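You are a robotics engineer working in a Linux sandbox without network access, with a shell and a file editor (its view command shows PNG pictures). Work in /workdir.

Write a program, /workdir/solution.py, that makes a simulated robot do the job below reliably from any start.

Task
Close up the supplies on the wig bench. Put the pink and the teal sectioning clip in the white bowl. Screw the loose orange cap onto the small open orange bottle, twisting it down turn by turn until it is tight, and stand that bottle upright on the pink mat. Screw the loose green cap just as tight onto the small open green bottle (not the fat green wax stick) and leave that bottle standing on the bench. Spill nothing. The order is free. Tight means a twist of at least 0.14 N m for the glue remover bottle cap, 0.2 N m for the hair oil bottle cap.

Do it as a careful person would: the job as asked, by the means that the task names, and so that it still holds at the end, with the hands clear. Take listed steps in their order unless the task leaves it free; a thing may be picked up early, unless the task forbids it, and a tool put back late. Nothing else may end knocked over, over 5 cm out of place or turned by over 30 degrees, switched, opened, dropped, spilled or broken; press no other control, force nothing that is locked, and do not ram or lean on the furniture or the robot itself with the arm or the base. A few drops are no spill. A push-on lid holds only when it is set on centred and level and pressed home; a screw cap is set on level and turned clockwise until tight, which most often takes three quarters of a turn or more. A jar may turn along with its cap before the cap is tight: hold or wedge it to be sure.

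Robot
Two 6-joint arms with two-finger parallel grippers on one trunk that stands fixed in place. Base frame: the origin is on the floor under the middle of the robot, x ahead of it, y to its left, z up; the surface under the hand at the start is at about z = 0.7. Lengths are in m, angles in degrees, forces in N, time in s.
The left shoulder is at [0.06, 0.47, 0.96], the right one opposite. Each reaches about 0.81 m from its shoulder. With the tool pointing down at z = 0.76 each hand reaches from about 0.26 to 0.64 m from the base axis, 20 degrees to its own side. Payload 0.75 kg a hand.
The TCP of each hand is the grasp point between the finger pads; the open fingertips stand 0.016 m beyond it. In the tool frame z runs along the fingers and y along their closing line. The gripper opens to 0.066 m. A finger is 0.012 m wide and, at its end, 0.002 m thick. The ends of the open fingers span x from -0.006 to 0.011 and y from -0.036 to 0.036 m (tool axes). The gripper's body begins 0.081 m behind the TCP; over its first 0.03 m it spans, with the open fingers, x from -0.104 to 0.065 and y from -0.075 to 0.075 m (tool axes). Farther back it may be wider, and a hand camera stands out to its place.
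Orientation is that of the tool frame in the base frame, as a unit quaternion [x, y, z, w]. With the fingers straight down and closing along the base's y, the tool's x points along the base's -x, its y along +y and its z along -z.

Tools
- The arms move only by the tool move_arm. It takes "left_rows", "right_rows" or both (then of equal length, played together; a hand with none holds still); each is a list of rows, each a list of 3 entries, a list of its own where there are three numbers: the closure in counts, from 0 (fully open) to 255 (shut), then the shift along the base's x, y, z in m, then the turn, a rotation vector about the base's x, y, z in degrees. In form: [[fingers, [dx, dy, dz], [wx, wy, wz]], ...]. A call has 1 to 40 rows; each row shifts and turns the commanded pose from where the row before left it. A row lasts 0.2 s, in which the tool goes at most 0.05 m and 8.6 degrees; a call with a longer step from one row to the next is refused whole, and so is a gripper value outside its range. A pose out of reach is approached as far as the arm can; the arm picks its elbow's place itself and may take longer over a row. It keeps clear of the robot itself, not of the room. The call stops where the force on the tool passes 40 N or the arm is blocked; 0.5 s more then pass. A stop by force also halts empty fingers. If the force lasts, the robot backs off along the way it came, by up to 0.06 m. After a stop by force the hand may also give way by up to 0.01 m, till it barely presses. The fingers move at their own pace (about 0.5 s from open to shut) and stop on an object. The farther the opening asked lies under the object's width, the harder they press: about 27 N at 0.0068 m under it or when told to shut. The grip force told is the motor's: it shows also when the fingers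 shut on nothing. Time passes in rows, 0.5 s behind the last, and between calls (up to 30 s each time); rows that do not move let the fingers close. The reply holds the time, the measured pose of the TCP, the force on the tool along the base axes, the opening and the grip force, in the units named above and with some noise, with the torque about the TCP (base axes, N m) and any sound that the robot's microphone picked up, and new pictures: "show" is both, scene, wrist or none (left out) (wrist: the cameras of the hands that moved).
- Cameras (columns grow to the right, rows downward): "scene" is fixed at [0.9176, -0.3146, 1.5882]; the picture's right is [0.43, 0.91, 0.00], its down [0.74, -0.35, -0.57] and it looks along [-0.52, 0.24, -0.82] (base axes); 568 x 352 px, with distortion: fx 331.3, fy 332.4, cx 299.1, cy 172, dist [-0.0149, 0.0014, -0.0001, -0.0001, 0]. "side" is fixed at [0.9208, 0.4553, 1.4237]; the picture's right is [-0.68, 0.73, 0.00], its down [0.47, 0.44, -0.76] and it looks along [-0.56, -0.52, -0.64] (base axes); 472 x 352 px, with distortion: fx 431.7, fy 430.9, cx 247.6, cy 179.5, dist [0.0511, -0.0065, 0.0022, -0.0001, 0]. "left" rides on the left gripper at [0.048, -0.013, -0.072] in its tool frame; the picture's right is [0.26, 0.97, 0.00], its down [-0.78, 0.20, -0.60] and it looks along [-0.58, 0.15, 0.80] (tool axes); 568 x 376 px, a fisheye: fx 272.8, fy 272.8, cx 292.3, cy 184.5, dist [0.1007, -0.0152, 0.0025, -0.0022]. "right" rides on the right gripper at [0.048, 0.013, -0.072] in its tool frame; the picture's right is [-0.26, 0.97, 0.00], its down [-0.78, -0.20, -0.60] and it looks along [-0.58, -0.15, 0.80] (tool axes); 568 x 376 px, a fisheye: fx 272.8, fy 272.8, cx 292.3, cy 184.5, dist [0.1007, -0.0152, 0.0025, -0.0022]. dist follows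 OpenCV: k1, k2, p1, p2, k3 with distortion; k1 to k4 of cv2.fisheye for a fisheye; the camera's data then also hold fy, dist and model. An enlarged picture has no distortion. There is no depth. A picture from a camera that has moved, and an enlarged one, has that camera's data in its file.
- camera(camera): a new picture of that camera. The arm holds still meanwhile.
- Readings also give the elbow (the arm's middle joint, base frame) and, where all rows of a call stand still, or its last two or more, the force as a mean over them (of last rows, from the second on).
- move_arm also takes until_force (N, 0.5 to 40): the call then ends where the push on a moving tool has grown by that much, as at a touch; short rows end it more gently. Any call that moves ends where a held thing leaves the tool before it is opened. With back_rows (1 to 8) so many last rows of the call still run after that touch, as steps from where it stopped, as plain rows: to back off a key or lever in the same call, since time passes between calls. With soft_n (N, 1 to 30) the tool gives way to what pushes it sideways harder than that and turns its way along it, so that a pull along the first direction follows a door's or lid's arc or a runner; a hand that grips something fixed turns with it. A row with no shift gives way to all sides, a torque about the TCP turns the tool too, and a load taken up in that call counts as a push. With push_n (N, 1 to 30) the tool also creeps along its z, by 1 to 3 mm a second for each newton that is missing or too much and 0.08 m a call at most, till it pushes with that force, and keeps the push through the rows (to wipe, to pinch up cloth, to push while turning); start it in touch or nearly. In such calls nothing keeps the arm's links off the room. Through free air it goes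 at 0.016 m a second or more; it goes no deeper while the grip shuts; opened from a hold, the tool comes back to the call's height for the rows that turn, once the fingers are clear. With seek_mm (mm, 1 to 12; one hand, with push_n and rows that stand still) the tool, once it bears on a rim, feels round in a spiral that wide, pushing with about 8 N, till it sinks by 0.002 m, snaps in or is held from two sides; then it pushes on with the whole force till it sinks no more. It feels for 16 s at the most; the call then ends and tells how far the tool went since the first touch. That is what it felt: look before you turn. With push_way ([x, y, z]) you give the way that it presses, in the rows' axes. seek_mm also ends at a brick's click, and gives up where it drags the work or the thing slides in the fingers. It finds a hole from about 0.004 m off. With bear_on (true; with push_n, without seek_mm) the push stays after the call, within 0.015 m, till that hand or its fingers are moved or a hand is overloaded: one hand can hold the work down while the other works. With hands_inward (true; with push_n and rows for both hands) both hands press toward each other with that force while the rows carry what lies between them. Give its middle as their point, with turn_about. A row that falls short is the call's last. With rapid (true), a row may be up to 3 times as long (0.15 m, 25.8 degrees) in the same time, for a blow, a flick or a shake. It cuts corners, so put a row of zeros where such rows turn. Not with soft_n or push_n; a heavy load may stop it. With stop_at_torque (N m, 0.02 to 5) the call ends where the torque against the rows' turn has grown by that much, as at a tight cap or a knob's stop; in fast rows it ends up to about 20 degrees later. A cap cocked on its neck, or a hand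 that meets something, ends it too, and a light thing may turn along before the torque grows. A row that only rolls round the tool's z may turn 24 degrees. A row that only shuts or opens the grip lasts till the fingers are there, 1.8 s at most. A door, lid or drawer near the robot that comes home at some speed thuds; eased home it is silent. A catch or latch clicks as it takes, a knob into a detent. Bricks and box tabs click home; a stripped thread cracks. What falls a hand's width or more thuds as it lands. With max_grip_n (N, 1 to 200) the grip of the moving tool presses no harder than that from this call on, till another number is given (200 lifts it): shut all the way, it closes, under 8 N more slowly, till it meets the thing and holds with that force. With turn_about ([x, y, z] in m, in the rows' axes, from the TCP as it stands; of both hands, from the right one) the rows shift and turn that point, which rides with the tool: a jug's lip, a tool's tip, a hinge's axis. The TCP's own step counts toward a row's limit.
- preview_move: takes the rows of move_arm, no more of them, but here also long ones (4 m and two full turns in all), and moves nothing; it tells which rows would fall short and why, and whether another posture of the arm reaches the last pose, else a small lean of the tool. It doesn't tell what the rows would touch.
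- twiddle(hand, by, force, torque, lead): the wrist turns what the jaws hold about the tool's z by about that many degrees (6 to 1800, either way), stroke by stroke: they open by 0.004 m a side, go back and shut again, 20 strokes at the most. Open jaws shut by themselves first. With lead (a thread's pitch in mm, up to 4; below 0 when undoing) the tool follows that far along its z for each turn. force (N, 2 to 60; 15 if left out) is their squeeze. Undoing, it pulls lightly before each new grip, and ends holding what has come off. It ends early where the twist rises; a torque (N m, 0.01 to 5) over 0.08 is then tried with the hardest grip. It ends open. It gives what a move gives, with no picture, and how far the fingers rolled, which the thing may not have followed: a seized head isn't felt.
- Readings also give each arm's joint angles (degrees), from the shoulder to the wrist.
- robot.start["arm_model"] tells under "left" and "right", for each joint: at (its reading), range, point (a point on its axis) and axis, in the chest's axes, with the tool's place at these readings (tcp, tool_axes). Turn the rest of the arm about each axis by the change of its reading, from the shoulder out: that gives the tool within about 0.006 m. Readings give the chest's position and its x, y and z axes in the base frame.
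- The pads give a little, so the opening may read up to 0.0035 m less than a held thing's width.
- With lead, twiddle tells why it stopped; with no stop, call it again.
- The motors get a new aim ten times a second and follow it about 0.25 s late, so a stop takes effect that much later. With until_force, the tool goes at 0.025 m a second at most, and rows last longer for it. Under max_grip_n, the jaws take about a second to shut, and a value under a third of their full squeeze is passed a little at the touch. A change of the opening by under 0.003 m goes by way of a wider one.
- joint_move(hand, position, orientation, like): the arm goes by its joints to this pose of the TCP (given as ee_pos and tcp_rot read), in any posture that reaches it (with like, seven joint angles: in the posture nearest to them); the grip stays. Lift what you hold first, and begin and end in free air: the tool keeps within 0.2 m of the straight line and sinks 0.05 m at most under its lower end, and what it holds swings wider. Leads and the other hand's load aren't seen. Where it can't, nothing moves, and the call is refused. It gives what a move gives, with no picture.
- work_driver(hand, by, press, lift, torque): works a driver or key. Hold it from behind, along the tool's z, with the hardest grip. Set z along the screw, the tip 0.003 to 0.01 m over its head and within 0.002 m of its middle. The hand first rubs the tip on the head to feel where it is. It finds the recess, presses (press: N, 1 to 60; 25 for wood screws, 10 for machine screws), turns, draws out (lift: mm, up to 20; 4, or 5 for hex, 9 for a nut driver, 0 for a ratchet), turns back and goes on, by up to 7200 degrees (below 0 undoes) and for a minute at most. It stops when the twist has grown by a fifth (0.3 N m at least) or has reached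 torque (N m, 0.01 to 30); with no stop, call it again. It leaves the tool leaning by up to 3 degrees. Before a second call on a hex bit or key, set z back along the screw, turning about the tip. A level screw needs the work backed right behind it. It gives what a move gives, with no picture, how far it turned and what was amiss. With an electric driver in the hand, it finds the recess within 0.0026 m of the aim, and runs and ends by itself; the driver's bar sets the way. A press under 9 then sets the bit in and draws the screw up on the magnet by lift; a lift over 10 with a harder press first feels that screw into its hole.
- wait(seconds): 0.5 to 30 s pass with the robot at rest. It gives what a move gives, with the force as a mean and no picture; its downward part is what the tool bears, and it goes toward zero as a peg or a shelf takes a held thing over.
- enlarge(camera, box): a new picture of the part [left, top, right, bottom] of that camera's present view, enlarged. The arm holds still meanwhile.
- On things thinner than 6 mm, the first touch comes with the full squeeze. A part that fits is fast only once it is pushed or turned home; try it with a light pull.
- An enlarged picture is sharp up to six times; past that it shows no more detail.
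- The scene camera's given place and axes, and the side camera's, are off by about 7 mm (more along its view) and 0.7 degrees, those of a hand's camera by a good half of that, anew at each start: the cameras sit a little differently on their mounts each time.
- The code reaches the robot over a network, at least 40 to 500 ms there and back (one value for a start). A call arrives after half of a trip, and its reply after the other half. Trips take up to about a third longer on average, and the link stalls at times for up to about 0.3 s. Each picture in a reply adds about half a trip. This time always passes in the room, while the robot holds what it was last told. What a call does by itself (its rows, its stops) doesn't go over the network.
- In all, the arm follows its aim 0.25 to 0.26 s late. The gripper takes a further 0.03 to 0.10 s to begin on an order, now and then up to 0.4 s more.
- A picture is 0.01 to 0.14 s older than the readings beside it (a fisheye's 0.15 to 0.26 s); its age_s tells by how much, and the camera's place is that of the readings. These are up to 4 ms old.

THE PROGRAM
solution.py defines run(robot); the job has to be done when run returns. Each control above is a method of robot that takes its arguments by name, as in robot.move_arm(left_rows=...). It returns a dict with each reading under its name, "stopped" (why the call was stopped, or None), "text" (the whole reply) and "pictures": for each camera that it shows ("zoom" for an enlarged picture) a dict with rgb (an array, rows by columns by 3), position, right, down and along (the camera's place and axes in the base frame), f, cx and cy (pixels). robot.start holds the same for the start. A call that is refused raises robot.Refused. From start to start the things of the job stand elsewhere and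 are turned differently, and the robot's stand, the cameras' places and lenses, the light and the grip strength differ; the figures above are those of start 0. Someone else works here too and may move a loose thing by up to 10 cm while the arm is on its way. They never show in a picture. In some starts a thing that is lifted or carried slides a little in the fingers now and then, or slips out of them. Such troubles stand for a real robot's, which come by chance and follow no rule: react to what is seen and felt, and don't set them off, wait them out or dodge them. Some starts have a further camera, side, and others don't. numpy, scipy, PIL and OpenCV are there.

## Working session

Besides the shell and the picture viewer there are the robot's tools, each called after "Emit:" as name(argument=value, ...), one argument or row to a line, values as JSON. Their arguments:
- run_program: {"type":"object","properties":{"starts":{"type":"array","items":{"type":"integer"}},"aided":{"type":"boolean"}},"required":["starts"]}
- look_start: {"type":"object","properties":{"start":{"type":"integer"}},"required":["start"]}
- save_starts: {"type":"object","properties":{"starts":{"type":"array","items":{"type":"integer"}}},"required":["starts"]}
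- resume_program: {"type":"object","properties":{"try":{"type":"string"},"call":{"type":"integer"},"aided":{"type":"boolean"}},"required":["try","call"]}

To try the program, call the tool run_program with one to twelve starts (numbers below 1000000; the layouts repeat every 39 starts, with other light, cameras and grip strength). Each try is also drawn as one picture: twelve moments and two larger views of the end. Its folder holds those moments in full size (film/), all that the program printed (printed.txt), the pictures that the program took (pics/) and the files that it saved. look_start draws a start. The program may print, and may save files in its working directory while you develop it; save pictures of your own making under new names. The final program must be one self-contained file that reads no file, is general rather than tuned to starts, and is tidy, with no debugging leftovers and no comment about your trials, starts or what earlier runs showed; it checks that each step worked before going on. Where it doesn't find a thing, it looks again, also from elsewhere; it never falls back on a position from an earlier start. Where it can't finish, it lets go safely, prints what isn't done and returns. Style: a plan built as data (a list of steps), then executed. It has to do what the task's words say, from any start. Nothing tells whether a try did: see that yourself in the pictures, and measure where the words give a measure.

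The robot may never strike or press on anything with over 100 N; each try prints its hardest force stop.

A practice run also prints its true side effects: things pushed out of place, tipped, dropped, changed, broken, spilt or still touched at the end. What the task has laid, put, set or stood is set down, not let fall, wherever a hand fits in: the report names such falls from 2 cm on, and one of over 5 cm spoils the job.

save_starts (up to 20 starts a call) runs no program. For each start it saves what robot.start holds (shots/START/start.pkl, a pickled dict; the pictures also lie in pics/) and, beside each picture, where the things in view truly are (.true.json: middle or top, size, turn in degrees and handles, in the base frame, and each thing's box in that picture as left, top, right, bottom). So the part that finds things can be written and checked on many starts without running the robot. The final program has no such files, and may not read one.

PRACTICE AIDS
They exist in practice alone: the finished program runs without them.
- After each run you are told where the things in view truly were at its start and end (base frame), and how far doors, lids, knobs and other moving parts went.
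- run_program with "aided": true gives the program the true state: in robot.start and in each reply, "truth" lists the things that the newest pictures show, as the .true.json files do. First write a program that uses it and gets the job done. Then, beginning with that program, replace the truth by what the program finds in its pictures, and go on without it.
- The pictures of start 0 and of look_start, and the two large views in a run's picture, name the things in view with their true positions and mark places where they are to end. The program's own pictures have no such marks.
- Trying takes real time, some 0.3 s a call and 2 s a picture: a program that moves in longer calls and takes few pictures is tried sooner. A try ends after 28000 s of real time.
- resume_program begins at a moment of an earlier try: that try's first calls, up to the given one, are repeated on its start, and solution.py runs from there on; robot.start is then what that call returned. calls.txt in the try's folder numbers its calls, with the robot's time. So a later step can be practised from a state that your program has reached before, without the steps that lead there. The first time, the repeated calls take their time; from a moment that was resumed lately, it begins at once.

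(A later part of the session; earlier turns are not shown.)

```bash
cd /workdir && cat src/40_arm.py src/50_eyes.py
```

```text
# ---------------------------------------------------------------- the arms

UPPER_ARM, FOREARM, HAND, CRANK = 0.30585, 0.3, 0.19974, 11.227
JOINT_LOW = np.array([-170, -100, 20, -170, -100, -172])
JOINT_HIGH = np.array([170, 68, 172, 170, 122, 172])
FINGER_CORNERS = np.array([[-0.004, 0, 0.017], [0.011, 0, 0.017], [-0.004, 0.004, 0.017], [0.011, 0.004, 0.017],
                           [-0.03, 0, -0.06], [0.024, 0, -0.06], [-0.03, 0.04, -0.06], [0.024, 0.04, -0.06],
                           [0.02, 0.024, -0.03]])
FINGER_BALLS = np.array([[0.003, 0.001, 0.011, 0.006], [0.003, 0.004, 0, 0.008], [0.002, 0.008, -0.015, 0.013],
                         [0, 0.013, -0.032, 0.018], [-0.003, 0.02, -0.055, 0.026]])
HAND_BALLS = np.array([[0.048, 0.01, -0.08, 0.022], [0, 0.055, -0.1, 0.025], [0, 0.02, -0.1, 0.03]])
WRIST_BALLS = np.array([[-0.08, 0, -0.11, 0.03], [0, 0, -0.14, 0.04], [0, 0, -0.2, 0.04]])
TRAVEL_HEIGHT = 0.16
SHORTFALL = re.compile(r"out of reach.*?row (\d+).*?short by ([\d.]+) m and ([\d.]+) degrees")
# The likely size of an arm's flaws: six joint offsets, three sags, and the shift (mm) and turn of the map.
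FLAW_SIZES = np.array([1.5, 1.5, 1.5, 3, 3, 3, 0.7, 0.7, 0.5, 10, 10, 3, 0.2, 0.2, 0.7])
SIGHTING_ERROR = np.array([1.5, 1.5, 1.2, 0.3, 0.3, 0.3])


def tool_axes(yaw, lean=0.0, roll=0.0):
    """Fingers down, then swung by `lean` toward the heading `yaw`, then rolled about themselves."""
    return about_z(yaw) @ about_y(180 - lean) @ about_z(roll)


def between(start, end, count):
    """Poses on the straight way from start to end, without the start."""
    change = start.change_to(end)
    return [start.nudged(change * share) for share in np.arange(1, count + 1) / count]


def strides(start, end, shift, angle):
    """How many steps it takes from start to end, with no more than that shift and that angle in each."""
    return int(max(norm(end.p - start.p) / shift, norm(turn_of(end.R @ start.R.T)) / angle)) + 1


def traced(poses):
    """The way through these poses in short steps."""
    steps = poses[:1]
    for start, end in zip(poses, poses[1:]):
        steps += between(start, end, strides(start, end, 0.015, 8))
    return steps


def sideways(tool):
    return tool.R[2, 2] > -0.3


def hand_balls(opening):
    """Balls (x, y, z, radius) in the tool frame that make up a hand."""
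    half = np.r_[FINGER_BALLS + [0, opening / 2, 0, 0], HAND_BALLS]
    return np.r_[half, half * [1, -1, 1, 1], WRIST_BALLS]


OPEN_HAND = hand_balls(FULL_OPENING)


def placed(balls, pose):
    return np.c_[pose(balls[:, :3]), balls[:, 3]]


def surfaces(balls):
    """Points on each of the balls."""
    return balls[:, None, :3] + balls[:, None, 3:] * unit(lattice(*[(-1, 0, 1)] * 3))


def levers(joints):
    """How far the upper arm, the forearm and the hand each stand out."""
    return np.sin(np.radians(np.cumsum(joints[[1, 2, 4]]) + [CRANK, 0, 0])) * [UPPER_ARM, FOREARM, HAND]


def joint_errors(joints, flaws):
    """How far each joint truly lies from its reading."""
    elbow, wrist, tip = levers(joints)
    return flaws[:6] + [0, flaws[6] * (3 * elbow + 2 * wrist + tip), flaws[7] * (3 * wrist + 1.5 * tip), 0, flaws[8] * 5 * tip, 0]


def joint_lags(joints):
    """How far each joint trails its command when it goes down and when it goes up."""
    elbow, wrist, tip = levers(joints)
    return np.array([[-0.15, -1.55 - 5 * elbow, -0.8 + 2 * tip, -0.2, -0.25 - 2 * tip, -0.2],
                     [0.15, 0.6 - 1.9 * (elbow + wrist + tip), 0.15 + tip, 0.2, 0.25 - tip, 0.2]])


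class Arm:
    """One arm. Poses are those on the bench map unless they are called motor poses."""

    def __init__(self, link, side):
        self.link, self.side = link, side
        self.mirror = -1 if side == "left" else 1
        self.shoulder = np.array([0.06, -0.47 * self.mirror, 0.96])
        self.flaws, self.sightings, self.footing = np.zeros(len(FLAW_SIZES)), [], upright(np.zeros(3))
        self.aim = self.reading()
        self.trim = np.zeros((2, 6))
        self.opening = FULL_OPENING
        self.mount = None  # the camera in the tool frame
        self.held, self.load = None, None  # the carried thing, and its pose in the tool frame

    def read(self, name):
        return np.array(self.link.readings[f"{self.side}_{name}"])

    def reading(self):
        return Pose(self.read("ee_pos"), Rotation.from_quat(self.read("tcp_rot")).as_matrix())

    def azimuth(self, point):
        return bearing(point - self.shoulder)

    def pose(self):
        joints = self.inverse(self.reading())
        return self.footing @ self.forward(joints + joint_errors(joints, self.flaws))

    def joints(self, pose):
        """The joint readings at which the tool truly has this pose."""
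        joints = self.inverse(self.footing.inverse() @ pose)
        return joints - joint_errors(joints - self.flaws[:6], self.flaws)

    def found_at(self, pose):
        """Notes where the tool truly is now, and works out the arm's flaws from all such sightings."""
        self.sightings = [(joints, seen) for joints, seen in self.sightings if norm(seen.p - pose.p) > 0.04]
        self.sightings.append((self.inverse(self.reading()), pose))
        pivot = upright([0.45, 0, BENCH])

        def footing(flaws):
            return pivot.nudged(flaws[9:]) @ pivot.inverse()

        def misses(flaws):
            base = footing(flaws)
            return np.array([seen.change_to(base @ self.forward(joints + joint_errors(joints, flaws))) / SIGHTING_ERROR
                             for joints, seen in self.sightings])

        for softness in (8, 3, 2):
            trust = 1 / np.hypot(1, norm(misses(self.flaws)) / softness)[:, None]
            self.flaws = least_squares(lambda x: np.r_[(trust * misses(x)).ravel(), x / FLAW_SIZES], self.flaws, max_nfev=3).x
        self.footing = footing(self.flaws)

    def forward(self, joints):
        base = about_z(self.mirror * joints[0])
        upper, fore = base @ about_y(joints[1] + CRANK), base @ about_y(joints[1] + joints[2])
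        axes = fore @ about_z(self.mirror * joints[3]) @ about_y(joints[4]) @ about_z(self.mirror * joints[5])
        return Pose(self.shoulder + UPPER_ARM * upper[:, 2] + FOREARM * fore[:, 2] + HAND * axes[:, 2], axes)

    def inverse(self, motor):
        wrist = motor.p - HAND * motor.R[:, 2] - self.shoulder
        reach = norm(wrist)
        raised, dropped = (np.degrees(np.arccos(min((a * a + reach * reach - b * b) / (2 * a * reach), 1)))
                           for a, b in ((UPPER_ARM, FOREARM), (FOREARM, UPPER_ARM)))
        upper, fore = tilt_of(wrist / reach) - raised, tilt_of(wrist / reach) + dropped
        rest = (about_z(bearing(wrist)) @ about_y(fore)).T @ motor.R
        sign = 1 if rest[0, 2] >= 0 else -1
        roll, bend = bearing(sign * rest[:, 2]), sign * tilt_of(rest[:, 2])
        twist = bearing(((about_z(roll) @ about_y(bend)).T @ rest)[:, 0])
        return np.array([self.mirror * bearing(wrist), upper - CRANK, fore - upper + CRANK,
                         self.mirror * roll, bend, self.mirror * twist])

    def reaches(self, pose, spare=0.0):
        joints = self.joints(pose.shifted(spare * heading(self.azimuth(pose.p))))
        bend = -joints[4] if sideways(pose) else joints[4]
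        if bend < 12 or np.any((joints < JOINT_LOW) | (joints > JOINT_HIGH)):
            return False
        x, _, z, radius = placed(OPEN_HAND, self.forward(joints)).T
        return np.all(np.hypot(np.maximum(x - TRUNK_FRONT, 0), np.maximum(z - TRUNK_TOP, 0)) > radius + TRUNK_MARGIN)

    def way_out(self, tool):
        """Where the fingers are just clear of what they were round, and where the hand is clear of everything."""
        near = tool.along(-0.035)
        rise = max(BENCH + TRAVEL_HEIGHT - near.p[2], 0)
        high = near.shifted(rise * UP) if sideways(tool) else near.along(rise / tool.R[2, 2])
        wrist = high.along(-HAND).p - self.shoulder
        return near, high.shifted(-unit(wrist) * np.clip(norm(wrist) - 0.58, 0, 0.015))

    def strain(self, pose):
        """A cost for a twisted wrist and a stretched arm."""
        joints = self.joints(pose)
        return (0.3 * (joints[5] / 90) ** 2 + 0.3 * (joints[3] / 45) ** 2
                + max(joints[1] - 62, 0) ** 2 / 30 + max(45 - joints[2], 0) ** 2 / 400)

    def lookout(self, inward, distance=0.33, lean=-10):
        """A pose high over the bench, turned by that angle toward the other arm."""
        yaw = self.mirror * inward
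        return Pose(over(self.shoulder + distance * heading(yaw), 0.32), tool_axes(yaw, lean))

    def send(self, aims):
        """Commands these motor poses one after the other, as far as the arm can follow."""
        steps, closure = [self.aim], int(round(255 * (1 - self.opening / FULL_OPENING)))
        for aim in aims:
            steps += between(steps[-1], aim, strides(steps[-1], aim, 0.048, 8.3))
        for index in range(0, len(steps) - 1, 40):
            part = steps[index:index + 41]
            changes = [start.change_to(end) for start, end in zip(part, part[1:])]
            rows = [[closure, (change[:3] / 1000).tolist(), change[3:].tolist()] for change in changes]
            self.aim = part[-1]
            short = SHORTFALL.search(self.move("move_arm", **{f"{self.side}_rows": rows}))
            if short:
                row = int(short[1]) - 1
                sizes = norm(changes[row].reshape(2, 3))
                missing = sizes @ [1000 * float(short[2]), float(short[3])] / (sizes @ sizes + 1e-9)
                self.aim = part[row].nudged(changes[row] * max(1 - missing, 0))
                return

    def move(self, name, **arguments):
        reply = self.link.call(name, **arguments)
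        if self.held:
            self.held.pose = self.pose() @ self.load
        if reply["stopped"]:
            self.aim = self.reading()
            raise Trouble(f"the {self.side} arm {reply['stopped'].split(';')[0]}")
        return reply["text"]

    def glide(self, goal, speed=0.06, free=True):
        """Goes straight to the goal, leading each joint by its lag. In free air it learns the lags."""
        start, end = self.reading(), self.forward(self.joints(goal))
        count = strides(start, end, 0.2 * speed, 6)
        before = self.inverse(start)
        lag, aims = self.inverse(self.aim) - before, []
        for pose in between(start, end, count):
            joints = self.inverse(pose)
            rising, moving = joints > before, np.abs(joints - before) * count > 0.04
            lag = np.where(moving, np.choose(rising, joint_lags(joints) + self.trim), lag)
            aims.append(self.forward(joints + lag))
            before = joints
        self.send(aims + aims[-1:])
        if free and norm(self.reading().p - end.p) > 0.014:
            raise Trouble(f"the {self.side} hand met something")
        reached = self.inverse(self.reading())
        for j in np.flatnonzero(moving & (free and not self.bears())):
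            self.trim[int(rising[j]), j] += np.clip(joints[j] - reached[j], -0.6, 0.6)
        self.trim = np.clip(self.trim, -0.9, 0.9)

    def bears(self):
        """Whether more pushes up on the hand than the joints' friction accounts for."""
        return self.read("ft_force")[2] > 17

    def rest(self):
        """Takes the lead off the joints, so that they do not creep on."""
        joints = self.inverse(self.reading())
        self.send([self.forward(joints + (joint_lags(joints) + self.trim).mean(0))])

    def is_at(self, goal, tolerance):
        pose = self.pose()
        return norm((pose.p - goal.p) * [1, 1, 0.7]) < tolerance and norm(turn_of(pose.R @ goal.R.T)) < 800 * tolerance

    def settle(self, goal, tolerance=0.0015, speed=0.06):
        for _ in range(6):
            self.glide(goal, speed)
            if self.is_at(goal, tolerance) or self.bears():
                break
        self.rest()

    def swing(self, goal):
        """Goes by the joints, through free air."""
        joints = self.joints(goal)
        joints += np.choose(joints > self.inverse(self.reading()), joint_lags(joints))
        aim = self.forward(joints)
        self.move("joint_move", hand=self.side, position=aim.p.tolist(), like=np.insert(joints, 2, 0).tolist(),
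                  orientation=Rotation.from_matrix(aim.R).as_quat().tolist())
        self.aim, self.trim = aim, np.zeros((2, 6))

    def press(self, depth):
        """Bears down on what is under the hand, by aiming that far below it."""
        self.send([self.aim.shifted(-depth * UP)])

    def twist(self, angle):
        """Rolls the hand clockwise and returns the torque that is read against it."""
        self.send([self.aim.rolled(angle)])
        return -self.read("moment") @ self.reading().R[:, 2]

    def grip(self, opening):
        if opening != self.opening:
            self.opening = opening
            self.send([self.aim])

    def grips(self, thing):
        return -0.005 < self.read("width") - thing.shape.width < 0.002

    def fingers(self):
        """Points all through each finger."""
        corners = FINGER_CORNERS + [0, self.read("width") / 2 - 0.0005, 0]
        return [self.pose()(filled(corners * [1, side, 1])) for side in (1, -1)]

    def body(self):
        """Points on each of the balls that make up the arm."""
        pose, elbow = self.pose(), self.read("elbow")
        links = np.r_[np.linspace(self.shoulder, elbow, 7), np.linspace(elbow, pose.along(-HAND).p, 7)]
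        return np.r_[surfaces(np.c_[links, np.full(len(links), 0.05)]), pose(surfaces(hand_balls(self.read("width"))))]


class Link:
    """The calls to the robot, and its latest readings."""

    def __init__(self, robot):
        self.robot, self.readings = robot, robot.start

    def call(self, name, **arguments):
        try:
            reply = getattr(self.robot, name)(**arguments)
        except self.robot.Refused as refusal:
            raise Trouble(f"{name} was refused: {refusal}") from refusal
        if "left_ee_pos" in reply:
            self.readings = reply
        return reply


# ---------------------------------------------------------------- looking

LEAST_MATCH = 0.2
LEAST_SUPPORT = {"cap": 0.6, "bottle": 0.5, "bowl": 0.5, "clip": 0.65}
# How far a thing may be from where it is thought to be: shifts in mm and turns in degrees.
ROUGHLY, CLOSELY, IN_HAND = (8, 8, 1.5, 0.5, 0.5, 0), (4, 4, 2.5, 0.5, 0.5, 0), (5, 5, 5, 4, 4, 0)


class Eyes:
    """Takes the pictures, and keeps the bench map and the poses of the things and the hands up to date."""

    def __init__(self, link, arms, things):
        self.link, self.arms, self.things = link, {arm.side: arm for arm in arms}, things
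        self.bench, self.wood = Bench(), {}
        pictures = link.readings["pictures"]
        middle = over(np.mean([arm.pose().p for arm in arms], 0) + [0.15, 0, 0], 0)
        for arm in arms:
            view = View(pictures[arm.side])
            tool, _ = fit_outline(view, finger_outline, "dark", arm.pose(), (6, 6, 6, 0, 0, 0))
            arm.mount = tool.inverse() @ view.pose
        self.latest = {camera: self.view_of(pictures[camera], camera) for camera in ("scene", *self.arms)}
        for camera, view in self.latest.items():
            view.wood = self.wood[camera] = self.bench.wood_tone(view, middle)
        self.map_bench(self.latest["scene"], middle)

    def view_of(self, picture, camera):
        view = View(picture, camera)
        view.wood = self.wood.get(camera, view.wood)
        if camera in self.arms:
            view.pose = self.arms[camera].pose() @ self.arms[camera].mount
        for side, arm in self.arms.items():
            for part in arm.fingers() if side == camera else arm.body():
                view.hide(part, 0 if side == camera else 0.001)
        return view

    def enlarged(self, camera, centre, half):
        size = self.latest[camera].free.shape[::-1]
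        centre = np.clip(centre, 0, size)
        box = np.clip([centre - half, centre + half], 0, size).astype(int).ravel().tolist()
        return self.view_of(self.link.call("enlarge", camera=camera, box=box)["pictures"]["zoom"], camera)

    def zoom(self, camera, point, radius):
        """An enlarged picture of what lies within that radius of the point."""
        lens = copy.copy(self.latest[camera])
        if camera in self.arms:
            lens.pose = self.arms[camera].pose() @ self.arms[camera].mount
        return self.enlarged(camera, lens.project(point), max(radius * lens.scale(point), 24))

    def map_bench(self, scene, middle):
        size = np.array(scene.free.shape[::-1])
        half = 0.22 * scene.scale(middle) * size / size[0]
        for centre in scene.project(middle) + 2 * half * lattice((-1, 0, 1), (-1, 0, 1)):
            if np.all((centre > -half / 2) & (centre < size + half / 2)):
                self.bench.add(self.enlarged("scene", centre, half + 4))

    def known(self):
        return [thing for thing in self.things if thing.pose]

    def contents(self, base):
        return [thing for thing in self.things if base and thing.base is base]

    def view(self, camera, mapping=False):
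        """A new picture. That of a hand's camera also tells where the hand is."""
        view = self.latest[camera] = self.view_of(self.link.call("camera", camera=camera)["pictures"][camera], camera)
        if camera in self.arms:
            arm, bare = self.arms[camera], view.without(self.known())
            share, matched = self.bench.register(bare)
            tool = bare.pose @ arm.mount.inverse()
            if share > LEAST_MATCH:
                arm.found_at(tool)
                if mapping and arm.is_at(tool, 0.004):
                    self.bench.extend(matched)
                    self.bench.add(bare)
            view.pose = arm.pose() @ arm.mount
        return view

    def close_look(self, camera, thing, pose):
        shape = thing.shape
        view = self.zoom(camera, pose.along(shape.height / 2).p, max(shape.radius, shape.height / 2) + 0.02)
        return view.without([arm.held for arm in self.arms.values() if arm.side == camera and arm.held not in (None, thing)])

    def confirm(self, thing, views, candidates):
        """Takes the thing to be the best of the candidates whose outline shows in a close look, if any does."""
        best = 0.0
        for score, pose in candidates:
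            showing = [view for view in views if score > best and view.sees(pose(thing.shape.points)).mean() > 0.8]
            for view in sorted(showing, key=lambda view: -view.scale(pose.p))[:2]:
                look = self.close_look(view.camera, thing, pose)
                fitted, support = thing.fit(look, pose, ROUGHLY)
                if support > max(LEAST_SUPPORT[thing.shape.name], best / score):
                    best, thing.snags = score * support, thing.snags_in(look, fitted) if thing.shape is CLIP else ()
                    self.note(thing, fitted)
                    break
        return best > 0

    def find(self, thing, views):
        """Looks for the thing where it was, and then wherever the views show something like it."""
        if thing.base:
            return thing.shape is CAP or any(self.shows_inside(view, thing) for view in views)
        others = [other for other in self.known() if other is not thing and other.shape is not BOWL and not other.base]
        views = [view.without(others) for view in views]
        spots = lattice(np.arange(0.15, 0.82, 0.003), np.arange(-0.75, 0.6, 0.003), [BENCH])
        if thing.pose:
            if self.confirm(thing, views, [(1, thing.pose)]):
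                return True
            spots = spots[apart(spots, thing.pose.p) < 0.35]
        return self.confirm(thing, views, thing.candidates(views, spots))

    def note(self, thing, pose):
        """Notes where the thing stands; it keeps its height, and what is in or on it goes along."""
        pose = upright(over(pose.p, thing.pose.p[2] - BENCH if thing.pose else 0), bearing(pose.R[:, 0]))
        for other in self.contents(thing):
            other.pose = other.pose.shifted(pose.p - thing.pose.p)
        thing.pose = pose

    def survey(self, things):
        """Looks for the things with every camera. Returns those that did not show."""
        views = [self.view(camera, mapping=True) for camera in self.latest]
        missing = [thing for thing in things if not self.find(thing, views)]
        for view in views:
            self.bench.learn(view, self.known())
        return missing

    def shows_inside(self, view, clip):
        """Whether the view shows the clip's colour inside its bowl."""
        disc = lattice(span(0.045, 0.003), span(0.045, 0.003), [0.04])
        pixels = view.project(clip.base.pose(disc[norm(disc[:, :2]) < 0.045]))
        return pick(view.mask(clip.colour) * view.free, pixels).mean() > 0.06

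    def locate(self, view, thing, leeway):
        pose, support = thing.fit(view, thing.pose, leeway)
        if support < 0.75 * LEAST_SUPPORT[thing.shape.name]:
            raise Trouble(f"{thing} does not show where it should be")
        return pose

    def measure(self, arm, thing, leeway=CLOSELY):
        """The pose in which the hand's camera shows the thing."""
        pose = self.locate(self.close_look(arm.side, thing, thing.pose), thing, leeway)
        self.note(thing, pose)
        return pose

    def measure_load(self, arm):
        """Measures how the carried thing sits in the fingers."""
        thing = arm.held
        seen, support = thing.fit(self.close_look(arm.side, thing, thing.pose), thing.pose, IN_HAND)
        if support > LEAST_SUPPORT[thing.shape.name]:
            thing.pose, arm.load = seen, arm.pose().inverse() @ seen

    def cap_over(self, holder, cap):
        """The cap's pose in the frame of the bottle that this hand steadies, as that hand's camera shows them."""
        view = self.zoom(holder.side, holder.held.pose.along(SEATED).p, 0.04)
        view.free[2:-2, 2:-2] = 1
        bottle = self.locate(view, replace(holder.held, shape=BOTTLE_BODY if cap.base else BOTTLE), (2, 2, 2, 0.7, 0.7, 0))
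        view.hide(bottle(ring(NECK_RADIUS, (NECK_FOOT, BOTTLE_HEIGHT))), 0.0005)
        if cap.base:
            return bottle.inverse() @ self.locate(view, replace(cap, pose=bottle.along(SCREWED)), (0.5, 0.5, 3, 2, 2, 0))
        return bottle.inverse() @ self.locate(view, cap, (4, 4, 3, 2, 2, 0))
```

```bash
cd /workdir && cat src/60_planner.py
```

```text
# ---------------------------------------------------------------- choosing holds, places and ways

def hold(contact, pad, lean, yaw=0.0, cant=0.0):
    """The tool pose, in a thing's frame, that puts this point of the pads on that point of the thing."""
    axes = about_z(yaw) @ turn([cant, 0, 0]) @ tool_axes(0, lean)
    return Pose(contact - axes @ pad, axes)


PAD_END, PAD_MIDDLE = np.array([0.003, 0, 0.01]), np.array([0.003, 0, 0.004])
HOLDS = {
    "bottle": [(abs(lean - 15) / 100, hold(0.048 * UP, PAD_MIDDLE, lean)) for lean in (0, 15, 30, 45)],
    "cap": [(lean / 150, hold(0.009 * UP, PAD_END, lean)) for lean in (0, 12, 24, 35, 45)],
    "clip": [(15 * abs(place + 0.012) + abs(lean) / 100 + abs(cant) / 6,
              hold([place, 0, 0.0085 + abs(cant) / 4000], PAD_END, lean, yaw, cant))
             for place, lean, yaw, cant in lattice((-0.028, -0.012, 0.002, 0.014), span(30, 15), (0, 180), span(12, 12))]}
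SIDE_HOLD = hold(0.058 * UP, [0, 0, 0.008], 80)
TWIST_HOLD = hold(0.009 * UP, [0.001, 0, 0.009], 0)
TWIST_STEP = 6


def hover(goal):
    """Where a thing is brought, level, before it is lowered to the goal."""
    return upright(goal.p + (0.018 + 0.0006 * tilt_of(goal.R[:, 2])) * UP, bearing(goal.R[:, 0]))


class Room:
    """What a hand must keep clear of, and what lies low enough that it merely should."""

    def __init__(self, bench, bodies):
        self.tall = cKDTree(np.concatenate([bench.tall_points(), *(body.reshape(-1, 3) for body in bodies)]))
        self.low = cKDTree(bench.low_points())

    def crowding(self, balls, poses, least=0.002, headroom=0.008):
        """A cost for how close the balls come to anything in these poses."""
        centres = np.array([pose(balls[:, :3]) for pose in poses])
        tall, low = ((tree.query(centres, distance_upper_bound=0.1)[0] - balls[:, 3]).min(0) for tree in (self.tall, self.low))
        if tall.min() < least:
            return np.inf
        return 2 * np.sum(np.maximum(1 - tall / 0.025, 0) ** 2) + 0.5 * np.sum(np.clip(1 - low / headroom, 0, 2))


@dataclass
class Station:
    """Where a bottle stands while one hand steadies it, along the pose's x, and the other turns its cap."""
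    cost: float
    pose: Pose = None
    holder: Arm = None
    twister: Arm = None

    def points(self):
        tool, hand = self.pose @ SIDE_HOLD, surfaces(hand_balls(BOTTLE.opening)).reshape(-1, 3)
        return np.r_[self.pose(BOTTLE.points), tool(hand), tool.along(-0.035)(hand)]


class Planner:
    """Goals for a thing are lists of (cost, its pose); a round thing may be turned in any of them."""

    def __init__(self, arms, eyes):
        self.arms, self.eyes, self.bench = arms, eyes, eyes.bench

    def room(self, *ignored, station=None):
        loose = [thing for thing in self.eyes.known() if not (thing.shape is CAP and thing.base)]
        bodies = [thing.points() for thing in loose if thing not in ignored]
        bodies += [arm.body() for arm in self.arms if arm.held and arm not in ignored]
        return Room(self.bench, bodies + ([station.points()] if station else []))

    def effort(self, arm, tool, opening, room, spare=0.006):
        """The cost of bringing the open hand to this pose and away again."""
        near, high = arm.way_out(tool)
        if not (arm.reaches(tool, spare) and arm.reaches(near, spare) and arm.reaches(high)):
            return np.inf
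        return arm.strain(tool) + room.crowding(hand_balls(opening), [tool, tool.along(-0.018), near, *between(near, high, 4)])

    def easiest(self, arm, thing, grasp, goals, room):
        """The goal that is easiest for this arm with this hold: (cost, pose)."""
        best = np.inf, None
        for cost, goal in sorted(goals, key=first):
            if cost < best[0] and apart(goal.p, arm.shoulder) < 0.75:
                yaws = arm.azimuth(goal.p) + span(90, 15)
                poses = [goal] if thing.shape is CLIP else [upright(goal.p, yaw) for yaw in yaws]
                for pose in poses if tilt_of(goal.R[:, 2]) < 10 or arm.reaches(hover(goal) @ grasp, 0.006) else ():
                    best = min(best, (cost + self.effort(arm, pose @ grasp, thing.shape.opening, room), pose), key=first)
        return best

    def takings(self, arm, thing, room):
        """The ways for the arm to take the thing, as (cost, its pose, hold), the easiest first."""
        ways = []
        for cost, grasp in HOLDS[thing.shape.name]:
            cost, pose = self.easiest(arm, thing, grasp, [(cost, thing.pose)], room)
            ways.append((cost + (self.freeing(arm, thing, grasp, room)[0] if pose else 0), pose, grasp))
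        return sorted(ways, key=first)

    def fetching(self, arm, thing, room):
        return self.takings(arm, thing, room)[0][0]

    def freeing(self, arm, thing, grasp, room):
        """How to draw the thing out from under a cord, or as far as there is room: (cost, shift)."""
        if not len(thing.snags):
            return 0.0, np.zeros(3)
        place = grasp(PAD_END)[0]
        way = np.sign(place - np.mean(thing.snags))
        length = np.max(way * thing.snags) + thing.shape.radius + 0.012
        cost = 15 * length + 6 * max(1 - np.abs(thing.snags - place).min() / 0.018, 0)
        balls = np.r_[hand_balls(thing.shape.width), placed(thing.shape.balls, grasp.inverse())]
        for share in (1, 0.75, 0.5, 0):
            shift = way * length * share * thing.pose.R[:, 0]
            poses = traced([thing.pose @ grasp, (thing.pose @ grasp).shifted(shift)])
            if not share or arm.reaches(poses[-1], 0.006) and room.crowding(balls, poses) < np.inf:
                return cost + 4 * (1 - share), shift

    def transfer(self, thing, goals, arms, ignored=(), station=None):
        """The best (arm, pose of the thing, hold) to take it with and put it at a goal, or None."""
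        least, best = np.inf, None
        for arm in arms:
            there = self.room(thing, *ignored, station=station)
            for cost, pose, grasp in self.takings(arm, thing, self.room(thing, station=station)):
                if cost < least:
                    cost += self.easiest(arm, thing, grasp, goals, there)[0]
                    least, best = min((least, best), (cost, (arm, pose, grasp)), key=first)
        return best

    def route(self, arm, end):
        """Poses for the hand to pass on its way to that one; it keeps low if it can."""
        start, balls = arm.pose(), hand_balls(arm.read("width"))
        if arm.held:
            balls = np.r_[balls, placed(arm.held.shape.balls, arm.load)]
        ends = [Pose(pose.p, about_z(-arm.azimuth(pose.p)) @ pose.R) for pose in (start, end)]
        bends = [(0.0, between(*ends, 2)[0])] + list(itertools.product((-0.14, -0.09, -0.05, 0.05, 0.09, 0.14), between(*ends, 4)[:3]))
        room, least, best = self.room(arm, arm.held), np.inf, None
        lowest = min(start.p[2] + 0.015, BENCH + 0.2) if arm.held else min(start.p[2], end.p[2])
        for rise, (aside, bend) in itertools.product((0, 0.015, 0.045, 0.075, 0.11), bends):
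            cost = 10 * rise + 15 * max(lowest + rise - end.p[2], 0) + 6 * abs(aside)
            if cost < least:
                point = bend.p + aside * heading(bearing(end.p - start.p) + 90)
                poses = [start, Pose(point, about_z(arm.azimuth(point)) @ bend.R), end]
                poses = [pose.shifted(max(lowest + rise - pose.p[2], 0) * UP) for pose in poses] + [end]
                way = traced([start, *poses])[1:]
                cost += 0.3 * sum(room.crowding(balls, [pose], -0.005, 0.03) for pose in way[1:])
                if cost < least and all(arm.reaches(pose) for pose in way):
                    least, best = cost, poses
        if not best:
            raise Trouble(f"the {arm.side} hand finds no free way")
        return best

    def spots(self, thing, clearance, station=None):
        """Goals on the bare bench with that much room round the thing, cheaper the nearer they are."""
        points = self.bench.ground[::3, ::3][self.bench.bare()[::3, ::3] > thing.shape.radius + 0.012]
        gaps = self.room(thing, *self.arms, station=station).tall.query(points + 0.02 * UP)[0]
        yaws = bearing(thing.pose.R[:, 0]) + (span(135, 45) if thing.shape is CLIP else np.zeros(1))
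        return [(8 * apart(point, thing.pose.p), upright(point, yaw))
                for point in points[gaps > thing.shape.radius + clearance] for yaw in yaws]

    def shared_spots(self, thing):
        """A few goals on the bare bench where either hand can take the thing."""
        room, goals = self.room(thing), []
        spots = [(max(apart(pose.p, arm.shoulder) for arm in self.arms), pose) for _, pose in self.spots(thing, 0.035)]
        for _, pose in sorted(spots, key=first)[:30]:
            goals.append((sum(self.fetching(arm, replace(thing, pose=pose, snags=()), room) for arm in self.arms), pose))
        return goals

    def mat_spots(self, thing):
        depth = self.bench.mat()[::2, ::2]
        room = self.room(thing)
        goals = [upright(point + MAT_HEIGHT * UP) for point in self.bench.ground[::2, ::2][depth > 0.03]]
        return [(30 * (depth.max() - inside) + room.crowding(thing.shape.balls + [0, 0, 0.02, 0.01], [goal]), goal)
                for inside, goal in zip(depth[depth > 0.03], goals)]

    def bowl_spots(self, clip, bowl):
        """A clip is too long to lie flat in the bowl: its tip goes on the floor and its handle on the rim."""
        leaning = [Pose(np.array([-0.015, aside, 0.036]), about_y(29)) for aside in (-0.016, -0.011, 0.011, 0.016)]
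        goals = [(60 * abs(pose.p[1]), upright(bowl.pose.p, yaw) @ pose) for yaw in range(0, 360, 15) for pose in leaning]
        for other in self.eyes.contents(bowl):
            lying = cKDTree(other.points())
            goals = [(cost, goal) for cost, goal in goals if lying.query(goal(CLIP.balls[:, :3]))[0].min() > 0.01]
        room = self.room(clip, bowl, *self.eyes.contents(bowl))
        return [(cost + room.crowding(CLIP.balls, [goal, hover(goal)]), goal) for cost, goal in goals]

    def stroke(self, twister, cap):
        """The rolls of the hand, about the seated cap, that make up one stroke."""
        room, rolls = self.room(twister, cap.base), span(96, TWIST_STEP)
        costs = [self.effort(twister, cap.pose @ TWIST_HOLD.rolled(roll), CAP.opening, room, 0) for roll in rolls]
        for count in (19, 13, 8):
            totals = [sum(costs[index:index + count]) for index in range(len(rolls) - count + 1)]
            if min(totals) < np.inf:
                return rolls[np.argmin(totals):][:count]
        raise Trouble(f"the {twister.side} hand cannot turn {cap} there")

    def station(self, bottle, cap, *ignored):
        """The best station for the bottle, were the ignored things gone."""
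        room, best = self.room(bottle, *ignored, *([cap] if cap.base else [])), Station(np.inf)
        points = self.bench.ground[::2, ::2][self.bench.bare()[::2, ::2] > BOTTLE_RADIUS + 0.008]
        spots = sorted([(0.0, bottle.pose.p)] + [(1 + 2 * apart(point, bottle.pose.p), point) for point in points], key=first)
        for holder, twister in itertools.permutations(self.arms):
            fetching = 0.0 if cap.base else min(self.fetching(twister, cap, self.room(cap, bottle, *ignored)), 5)
            for cost, point in spots:
                cost += fetching + (0.0 if cap.base else 40 * max(0.12 - apart(point, cap.pose.p), 0))
                if cost < best.cost and apart(point, twister.shoulder) < 0.6 and apart(point, holder.shoulder) < 0.73:
                    cost += room.crowding(BOTTLE.balls[1:], [upright(point)])
                    for pose in [upright(point, holder.azimuth(point) + yaw) for yaw in span(50, 10)]:
                        total = cost + self.effort(holder, pose @ SIDE_HOLD, BOTTLE.opening, room)
                        if total < best.cost:
                            total += self.effort(twister, pose.along(SEATED) @ TWIST_HOLD, CAP.opening, room, 0.012)
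                        if total < best.cost:
                            best = Station(total, pose, holder, twister)
        return best
```

```bash
cd /workdir && cat src/70_worker.py src/80_plan.py; cat dev/wrap.py dev/b.sh dev/x.sh
```

```text
# ---------------------------------------------------------------- handling

# Where the hands look from, one after the other: the angle toward the other arm, the distance and the lean.
LOOKOUTS = [(20, 0.33, -10), (50, 0.36, -10), (35, 0.48, 0), (55, 0.3, -25), (0, 0.42, 0)]
TWIST_MARGIN = 0.07


class Worker:
    """What the robot can do with the things. Each skill checks its result and raises Trouble if it failed."""

    def __init__(self, robot, things):
        link = Link(robot)
        self.arms, self.things = [Arm(link, "left"), Arm(link, "right")], things
        self.eyes = Eyes(link, self.arms, things)
        self.planner = Planner(self.arms, self.eyes)
        self.twists = {}
        self.unseen = self.eyes.survey(things)

    def other(self, arm):
        return self.arms[1 - self.arms.index(arm)]

    def look_round(self):
        """Finds every thing anew, from as many lookouts as that takes."""
        unseen = self.things
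        for lookout in LOOKOUTS:
            for arm in self.arms:
                self.park(arm, lookout)
            unseen = self.unseen = self.eyes.survey(unseen)
            if not unseen:
                break

    def fly(self, arm, goal):
        """Takes the empty hand to a pose high over the bench."""
        other = self.other(arm)
        arm.grip(FULL_OPENING)
        if other.held or norm(other.pose().p - arm.pose().p) < 0.2:
            self.follow(arm, goal, 0.15)
        else:
            arm.swing(goal)
        arm.rest()

    def park(self, arm, lookout=LOOKOUTS[0]):
        if not arm.held and not arm.is_at(arm.lookout(*lookout), 0.03):
            self.fly(arm, arm.lookout(*lookout))

    def follow(self, arm, goal, speed):
        for pose in self.planner.route(arm, goal):
            if not arm.is_at(pose, 0.004):
                arm.glide(pose, speed)
            if arm.held and not arm.grips(arm.held):
                raise Trouble(f"{arm.held} has left the fingers")

    def reach(self, arm, thing, grasp):
        """Puts the open fingers round the thing, measuring it at each stage. Returns its pose as last seen."""
        self.park(self.other(arm))
        self.fly(arm, arm.way_out(thing.pose @ grasp)[1])
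        if sideways(grasp):
            arm.settle(arm.way_out(thing.pose @ grasp)[0].shifted(0.035 * UP), 0.004)
        else:
            self.eyes.bench.learn(self.eyes.view(arm.side), self.eyes.known())
        self.eyes.measure(arm, thing, ROUGHLY)
        arm.grip(thing.shape.opening)
        arm.settle(arm.way_out(thing.pose @ grasp)[0], 0.003)
        return self.centre(arm, thing, grasp, self.eyes.measure(arm, thing))

    def centre(self, arm, thing, grasp, seen):
        for _ in range(3):
            arm.settle(seen @ grasp, speed=0.03)
            seen = self.eyes.measure(arm, thing)
            if arm.is_at(seen @ grasp, 0.0025):
                break
        return seen

    def clasp(self, arm, thing):
        arm.grip(0.0)
        if not arm.grips(thing):
            raise Trouble(f"the fingers did not close on {thing}")

    def take(self, arm, thing, grasp):
        load = self.reach(arm, thing, grasp)
        load = arm.pose().inverse() @ load
        _, shift = self.planner.freeing(arm, thing, grasp, self.planner.room(thing))
        self.clasp(arm, thing)
        arm.held, arm.load, thing.snags = thing, load.shifted([0, -load(grasp.along(0.008).p)[1], 0]), ()
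        if shift.any():
            arm.glide(arm.pose().shifted(shift + 0.005 * UP), 0.03)

    def carry(self, arm, goals, ignored=()):
        """Carries the held thing over the easiest goal, and returns that goal."""
        room = self.planner.room(arm, arm.held, *ignored)
        _, goal = self.planner.easiest(arm, arm.held, arm.load.inverse(), goals, room)
        if not goal:
            raise Trouble(f"there is no room to put {arm.held} down")
        self.follow(arm, hover(goal) @ arm.load.inverse(), 0.07)
        arm.rest()
        if arm.held.shape is not CLIP:
            self.eyes.measure_load(arm)
        return goal

    def lower(self, arm, goal, height=0.008, tolerance=0.002):
        """Lowers the held thing from that height till it bears on what is under the goal."""
        tool = goal @ arm.load.inverse()
        arm.settle(tool.shifted(height * UP), tolerance, 0.04)
        for _ in range(2):
            arm.glide(tool.shifted(-0.003 * UP), 0.02, free=False)

    def release(self, arm, opening):
        arm.rest()
        arm.held = None
        arm.grip(opening)

    def withdraw(self, arm):
        if arm.pose().p[2] < BENCH + TRAVEL_HEIGHT - 0.02:
            for pose, speed in zip(arm.way_out(arm.pose()), (0.05, 0.12)):
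                arm.glide(pose, speed, free=False)
            arm.rest()

    def put(self, arm, goals, bowl=None):
        """Sets the held thing down at one of the goals, which may lie in a bowl, and draws the hand back."""
        thing = arm.held
        goal = self.carry(arm, goals, self.eyes.contents(bowl))
        if bowl:
            before = bowl.pose.p
            self.eyes.measure(arm, bowl, ROUGHLY)
            goal = goal.shifted(bowl.pose.p - before)
        self.lower(arm, goal)
        self.release(arm, thing.shape.opening)
        thing.pose, thing.base = goal, bowl
        self.withdraw(arm)

    def bring(self, thing, goals, bowl=None):
        """Takes the thing to one of the goals; by way of a spot between the arms if neither can do it alone."""
        choice = self.planner.transfer(thing, goals, self.arms, self.eyes.contents(bowl))
        if not choice:
            middle = self.planner.shared_spots(thing)
            self.convey(thing, self.planner.transfer(thing, middle, self.arms), middle)
            choice = self.planner.transfer(thing, goals, self.arms, self.eyes.contents(bowl))
        self.convey(thing, choice, goals, bowl)

    def convey(self, thing, choice, goals, bowl=None):
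        if not choice:
            raise Trouble(f"neither hand can take {thing} to its place")
        arm, thing.pose, grasp = choice
        self.take(arm, thing, grasp)
        self.put(arm, goals, bowl)
        arm.grip(FULL_OPENING)
        if not bowl:
            self.eyes.measure(arm, thing, ROUGHLY)
        elif not self.eyes.shows_inside(self.eyes.view(arm.side), thing):
            thing.drop()
            raise Trouble(f"{thing} does not show in {bowl}")

    def put_in(self, clip, bowl):
        self.bring(clip, self.planner.bowl_spots(clip, bowl), bowl)

    def is_in(self, clip, bowl):
        return clip.base is bowl

    def stand_on_mat(self, bottle):
        self.bring(bottle, self.planner.mat_spots(bottle))

    def is_on_mat(self, bottle):
        bench = self.eyes.bench
        return pick(bench.mat(), bench.cells(bottle.pose.p)) > 0

    def screw_on(self, cap, bottle, torque):
        station = self.prepare(cap, bottle)
        holder, twister = station.holder, station.twister
        bottle.pose = Pose(bottle.pose.p, station.pose.R)
        self.take(holder, bottle, SIDE_HOLD)
        holder.press(0.008)
        if not cap.base:
            self.seat(twister, holder, cap)
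        self.tighten(twister, holder, cap, torque)
        self.clear_hands()

    def is_tight(self, cap, bottle, torque):
        return cap.base is bottle and self.twists.get(cap, 0) >= torque

    def prepare(self, cap, bottle):
        """Stands the bottle where both hands can work on it, with room for them and its cap in reach."""
        station = self.planner.station(bottle, cap)
        for other in self.eyes.known():
            if other.shape.name == "bottle" and other is not bottle and not self.is_on_mat(other):
                roomier = self.planner.station(bottle, cap, other)
                if roomier.cost + 1.5 < station.cost:
                    station = roomier
                    self.bring(other, self.planner.spots(other, 0.07, station))
        if not station.pose:
            raise Trouble(f"there is no place where both hands reach {bottle}")
        if not cap.base and self.planner.fetching(station.twister, cap, self.planner.room(cap, bottle, station=station)) > 5:
            spots = self.planner.spots(cap, 0.07, station)
            self.bring(cap, [(cost, pose) for cost, pose in spots if apart(pose.p, station.twister.shoulder) < 0.58])
        if apart(station.pose.p, bottle.pose.p) > 0.002:
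            self.bring(bottle, [(0.0, station.pose)])
        return station

    def seat(self, twister, holder, cap):
        """Sets the cap level on the neck of the steadied bottle."""
        bottle = holder.held
        neck = [(0.0, bottle.pose.along(BOTTLE_HEIGHT))]
        choice = self.planner.transfer(cap, neck, [twister], [bottle])
        if not choice:
            raise Trouble(f"the {twister.side} hand cannot bring {cap} to its bottle")
        _, cap.pose, grasp = choice
        self.take(twister, cap, grasp)
        goal = self.carry(twister, neck, [bottle])
        for _ in range(4):
            for _ in range(3):
                twister.settle(Pose(bottle.pose.along(BOTTLE_HEIGHT + 0.016).p, goal.R) @ twister.load.inverse())
                seen = self.eyes.cap_over(holder, cap)
                twister.load = twister.pose().inverse() @ Pose(bottle.pose(seen.p), cap.pose.R)
                if norm(seen.p[:2]) < 0.002:
                    break
            self.lower(twister, Pose(bottle.pose.along(SEATED).p, goal.R), BOTTLE_HEIGHT - SEATED + 0.004, 0.001)
            if twister.grips(cap) and self.eyes.cap_over(holder, cap).p[2] < SEATED + 0.004:
                self.release(twister, CAP.opening)
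                cap.base, bottle.shape = bottle, CLOSED_BOTTLE
                return self.withdraw(twister)
        raise Trouble(f"{cap} does not sink onto the neck")

    def tighten(self, twister, holder, cap, torque):
        """Turns the cap clockwise, stroke by stroke, till the twist is well over that torque."""
        cap.pose = upright(holder.held.pose.along(SEATED).p, bearing(holder.pose().R[:, 2]))
        rolls = self.planner.stroke(twister, cap)
        grasp = TWIST_HOLD.rolled(rolls[0])
        seen = self.reach(twister, cap, grasp)
        friction, twist = np.mean([twister.twist(3) for _ in range(9)][1:]), 0.0
        for _ in range(int(720 / (rolls[-1] - rolls[0]))):
            seen = self.centre(twister, cap, grasp, seen)
            self.clasp(twister, cap)
            twister.press(0.012)
            readings = []
            while len(readings) < len(rolls) - 1 and twist < torque + TWIST_MARGIN:
                readings.append(twister.twist(TWIST_STEP) - friction)
                twist = max(twist, np.sum(readings[-3:]) / 3)
            self.release(twister, CAP.opening)
            if twist >= torque + TWIST_MARGIN or np.mean(readings) >= torque:
                break
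        self.withdraw(twister)
        seen = self.eyes.cap_over(holder, cap)
        if twist < torque or seen.p[2] > SEATED + 0.001 or tilt_of(seen.R[:, 2]) > 6:
            raise Trouble(f"{cap} is not down tight (twist {twist:.2f} N m, rim {1000 * seen.p[2]:.0f} mm high)")
        self.twists[cap] = twist

    def let_stand(self, arm):
        """Makes sure that the held thing stands on what is right under it, and opens the fingers."""
        thing = arm.held
        standing = upright(over(thing.pose.p, 0), bearing(thing.pose.R[:, 0]))
        arm.glide(standing.shifted(-0.002 * UP) @ arm.load.inverse(), 0.02, free=False)
        arm.held, thing.pose = None, standing
        arm.grip(thing.shape.opening)

    def let_go(self, arm):
        """Sets down whatever the hand still holds, and draws it back."""
        thing = arm.held
        if thing and not arm.grips(thing):
            arm.held = None
            thing.drop()
        elif thing and (sideways(arm.pose()) or thing.pose.p[2] < BENCH + 0.008):
            self.let_stand(arm)
        elif thing:
            self.put(arm, self.planner.spots(thing, 0.02))
        arm.grip(max(arm.opening, min(arm.read("width") + 0.02, FULL_OPENING)))
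        self.withdraw(arm)

    def clear_hands(self):
        """Lets go with both hands and parks them, one that steadies a bottle last."""
        for arm in sorted(self.arms, key=lambda arm: sideways(arm.pose())):
            self.let_go(arm)
            self.park(arm)

    def start_over(self):
        for _ in range(3):
            try:
                self.clear_hands()
                return self.look_round()
            except Trouble as trouble:
                print(f"While letting go: {trouble}.")


# ---------------------------------------------------------------- the plan

@dataclass
class Step:
    text: str
    action: Callable
    check: Callable
    arguments: tuple
    tries: int = 6

    def unseen(self, worker):
        return [thing for thing in worker.unseen if thing in self.arguments]

    def is_done(self, worker):
        return not self.unseen(worker) and self.check(worker, *self.arguments)

    def attempt(self, worker):
        self.tries -= 1
        if self.unseen(worker):
            self.tries -= 2
            raise Trouble(f"{self.unseen(worker)[0]} is not to be seen")
        self.action(worker, *self.arguments)


def make_plan():
    """The things of the job, in the order in which they are looked for, and its steps."""
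    bowl, teal, pink = Thing("white", BOWL), Thing("teal", CLIP), Thing("pink", CLIP)
    orange, green = Thing("orange", BOTTLE), Thing("green", BOTTLE)
    orange_cap, green_cap = Thing("orange", CAP), Thing("green", CAP)
    return [bowl, orange, green, orange_cap, green_cap, teal, pink], [
        Step("put the pink clip in the bowl", Worker.put_in, Worker.is_in, (pink, bowl)),
        Step("put the teal clip in the bowl", Worker.put_in, Worker.is_in, (teal, bowl)),
        Step("screw the orange cap tight", Worker.screw_on, Worker.is_tight, (orange_cap, orange, 0.14)),
        Step("stand the orange bottle on the mat", Worker.stand_on_mat, Worker.is_on_mat, (orange,)),
        Step("screw the green cap tight", Worker.screw_on, Worker.is_tight, (green_cap, green, 0.2)),
    ]


def run(robot):
    things, plan = make_plan()
    worker = Worker(robot, things)

    def pending():
        return [step for step in plan if step.tries > 0 and not step.is_done(worker)]

    worker.start_over()
    while pending():
        try:
            while pending():
                step = pending()[0]
                step.attempt(worker)
        except Trouble as trouble:
            print(f"Trying to {step.text}: {trouble}.")
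        worker.start_over()
    for step in plan:
        print(f"{'Done' if step.is_done(worker) else 'NOT DONE'}: {step.text}.")
    for cap, twist in worker.twists.items():
        print(f"Twist measured on {cap}: {twist:.2f} N m.")


# ======== dev logging
import pickle as _pk, time as _time, traceback as _tb
np.set_printoptions(precision=3, suppress=True, linewidth=200)
LOG=[]; T={}; OBJ={}; _F=[None]; _D=[0]
TN={'white bowl':'tint bowl','pink clip':'pink clip jaw','teal clip':'teal clip jaw','orange bottle':'glue remover bottle','green bottle':'hair oil bottle','orange cap':'glue remover bottle cap','green cap':'hair oil bottle cap'}
def out(*a): print('%d'%(len(LOG)-1),' '*_D[0],*a,file=_F[0],flush=True)
def fmt(x):
    if isinstance(x,Pose):
        z=x.R[:,2]
        if z[2]>.5: return '(%.4f %.4f %.4f y%.0f t%.0f)'%(*x.p,bearing(x.R[:,0]),tilt_of(z))
        return '(%.4f %.4f %.4f y%.0f l%.0f)'%(*x.p,wrap(bearing(x.R[:,1])-90),-np.degrees(np.arcsin(x.R[2,0])))
    if isinstance(x,Arm): return x.side
    if isinstance(x,Thing): return str(x)[4:]
    if isinstance(x,(float,np.floating)): return '%.3g'%x
    if isinstance(x,(list,tuple)): return '['+' '.join(map(fmt,x))+']' if len(x)<6 else '[%d]'%len(x)
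    if isinstance(x,np.ndarray): return str(x) if x.size<7 else '<%d>'%len(x)
    if x is None or isinstance(x,(str,int,bool,np.bool_)): return str(x)
    return '_'
def note(d):
    for t in d.get('truth') or []:
        n=t['name']; o=T.get(n); T[n]=t
def tr(th):
    t=T.get(TN[str(th)[4:]]); return 'true %s y%s t%s'%(t['centre'],t.get('yaw'),t.get('tilt')) if t else ''
_call=Link.call
def _lc(s,name,**k):
    d=_call(s,name,**k); LOG.append((name,k,d)); note(d)
    e=' | '.join(l[:200] for l in d['text'].split('\n') if not l.startswith(('left_','right_','chest','truth','clock','stops so far')) and 'allow a turn' not in l)
    if name not in('camera','enlarge') and (e or d['stopped']): out('!!',name,d['stopped'],e)
    return d
Link.call=_lc
def spy(cls,name,nest=False,tail=None):
    f=getattr(cls,name,None)
    if f is None: return
    def g(s,*a,**k):
        OBJ[cls.__name__]=s; t0=_time.process_time()
        if nest: out('>',name,*map(fmt,a)); _D[0]+=1
        try: r=f(s,*a,**k)
        except Trouble as e:
            if not hasattr(e,'told'): e.told=1; out('XX',name,*map(fmt,a),e)
            raise
        finally: _D[0]-=nest
        dt=_time.process_time()-t0
        if not nest: out(name,*[fmt(x) for x in a if fmt(x)!='_'],'->',fmt(r),tail(s,*a) if tail else '','%.0fs'%dt if dt>2 else '')
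        return r
    setattr(cls,name,g)
_reg=Bench.register
def _rg(s,v): r=_reg(s,v); OBJ['share']=r[0]; return r
Bench.register=_rg
spy(Eyes,'view',tail=lambda s,c,*a: '%.2f %s %s'%(OBJ['share'],OBJ.pop('innov',''),'') if c!='scene' else '')
_fa=Arm.found_at
def _f_(s,p): a=s.pose().change_to(p); _fa(s,p); OBJ['innov']='%s > %s'%(a.round(1),s.pose().change_to(p).round(1))
Arm.found_at=_f_
spy(Thing,'fit',tail=lambda s,v,*a: '%s %s '%(v.camera,fmt(s))+tr(s)); spy(Thing,'snags_in'); spy(Thing,'candidates')
spy(Arm,'settle',tail=lambda s,g,*a: '%s e%s %.1f'%(s.side,((s.pose().p-g.p)*1e3).round(1),norm(turn_of(s.pose().R@g.R.T))))
spy(Arm,'grip',tail=lambda s,*a: '%s w%s f%s'%(s.side,s.read('width'),s.read('gripper_force')))
exec(open('/workdir/dev/spies.py').read())
VIEWS={}
_vo=Eyes.view_of
def _v(s,p,c): v=_vo(s,p,c); VIEWS[len(LOG)-1]=v if OBJ.get('keep') else None; return v
Eyes.view_of=_v
_run=run
def run(robot,path='trace.txt'):
    LOG.clear(); T.clear(); VIEWS.clear(); LOG.append(('start',{},robot.start)); note(robot.start); _F[0]=open(path,'w'); _D[0]=0
    try: _run(robot)
    except Exception:
        out(_tb.format_exc()); raise
    finally:
        if path=='trace.txt': _pk.dump(LOG,open('log.pkl','wb'))
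#!/bin/bash
# dev build (with logging); "final" builds the plain program
cd /workdir; if [ "$1" = final ]; then cat src/*.py > solution.py; else cat src/*.py dev/wrap.py > solution.py; fi; python -m py_compile solution.py
#!/bin/bash
cd /workdir; cat src/10_base.py src/20_view.py src/30_bench.py src/40_arm.py dev/xrig.py exp/$1.py > solution.py; python -m py_compile solution.py
```

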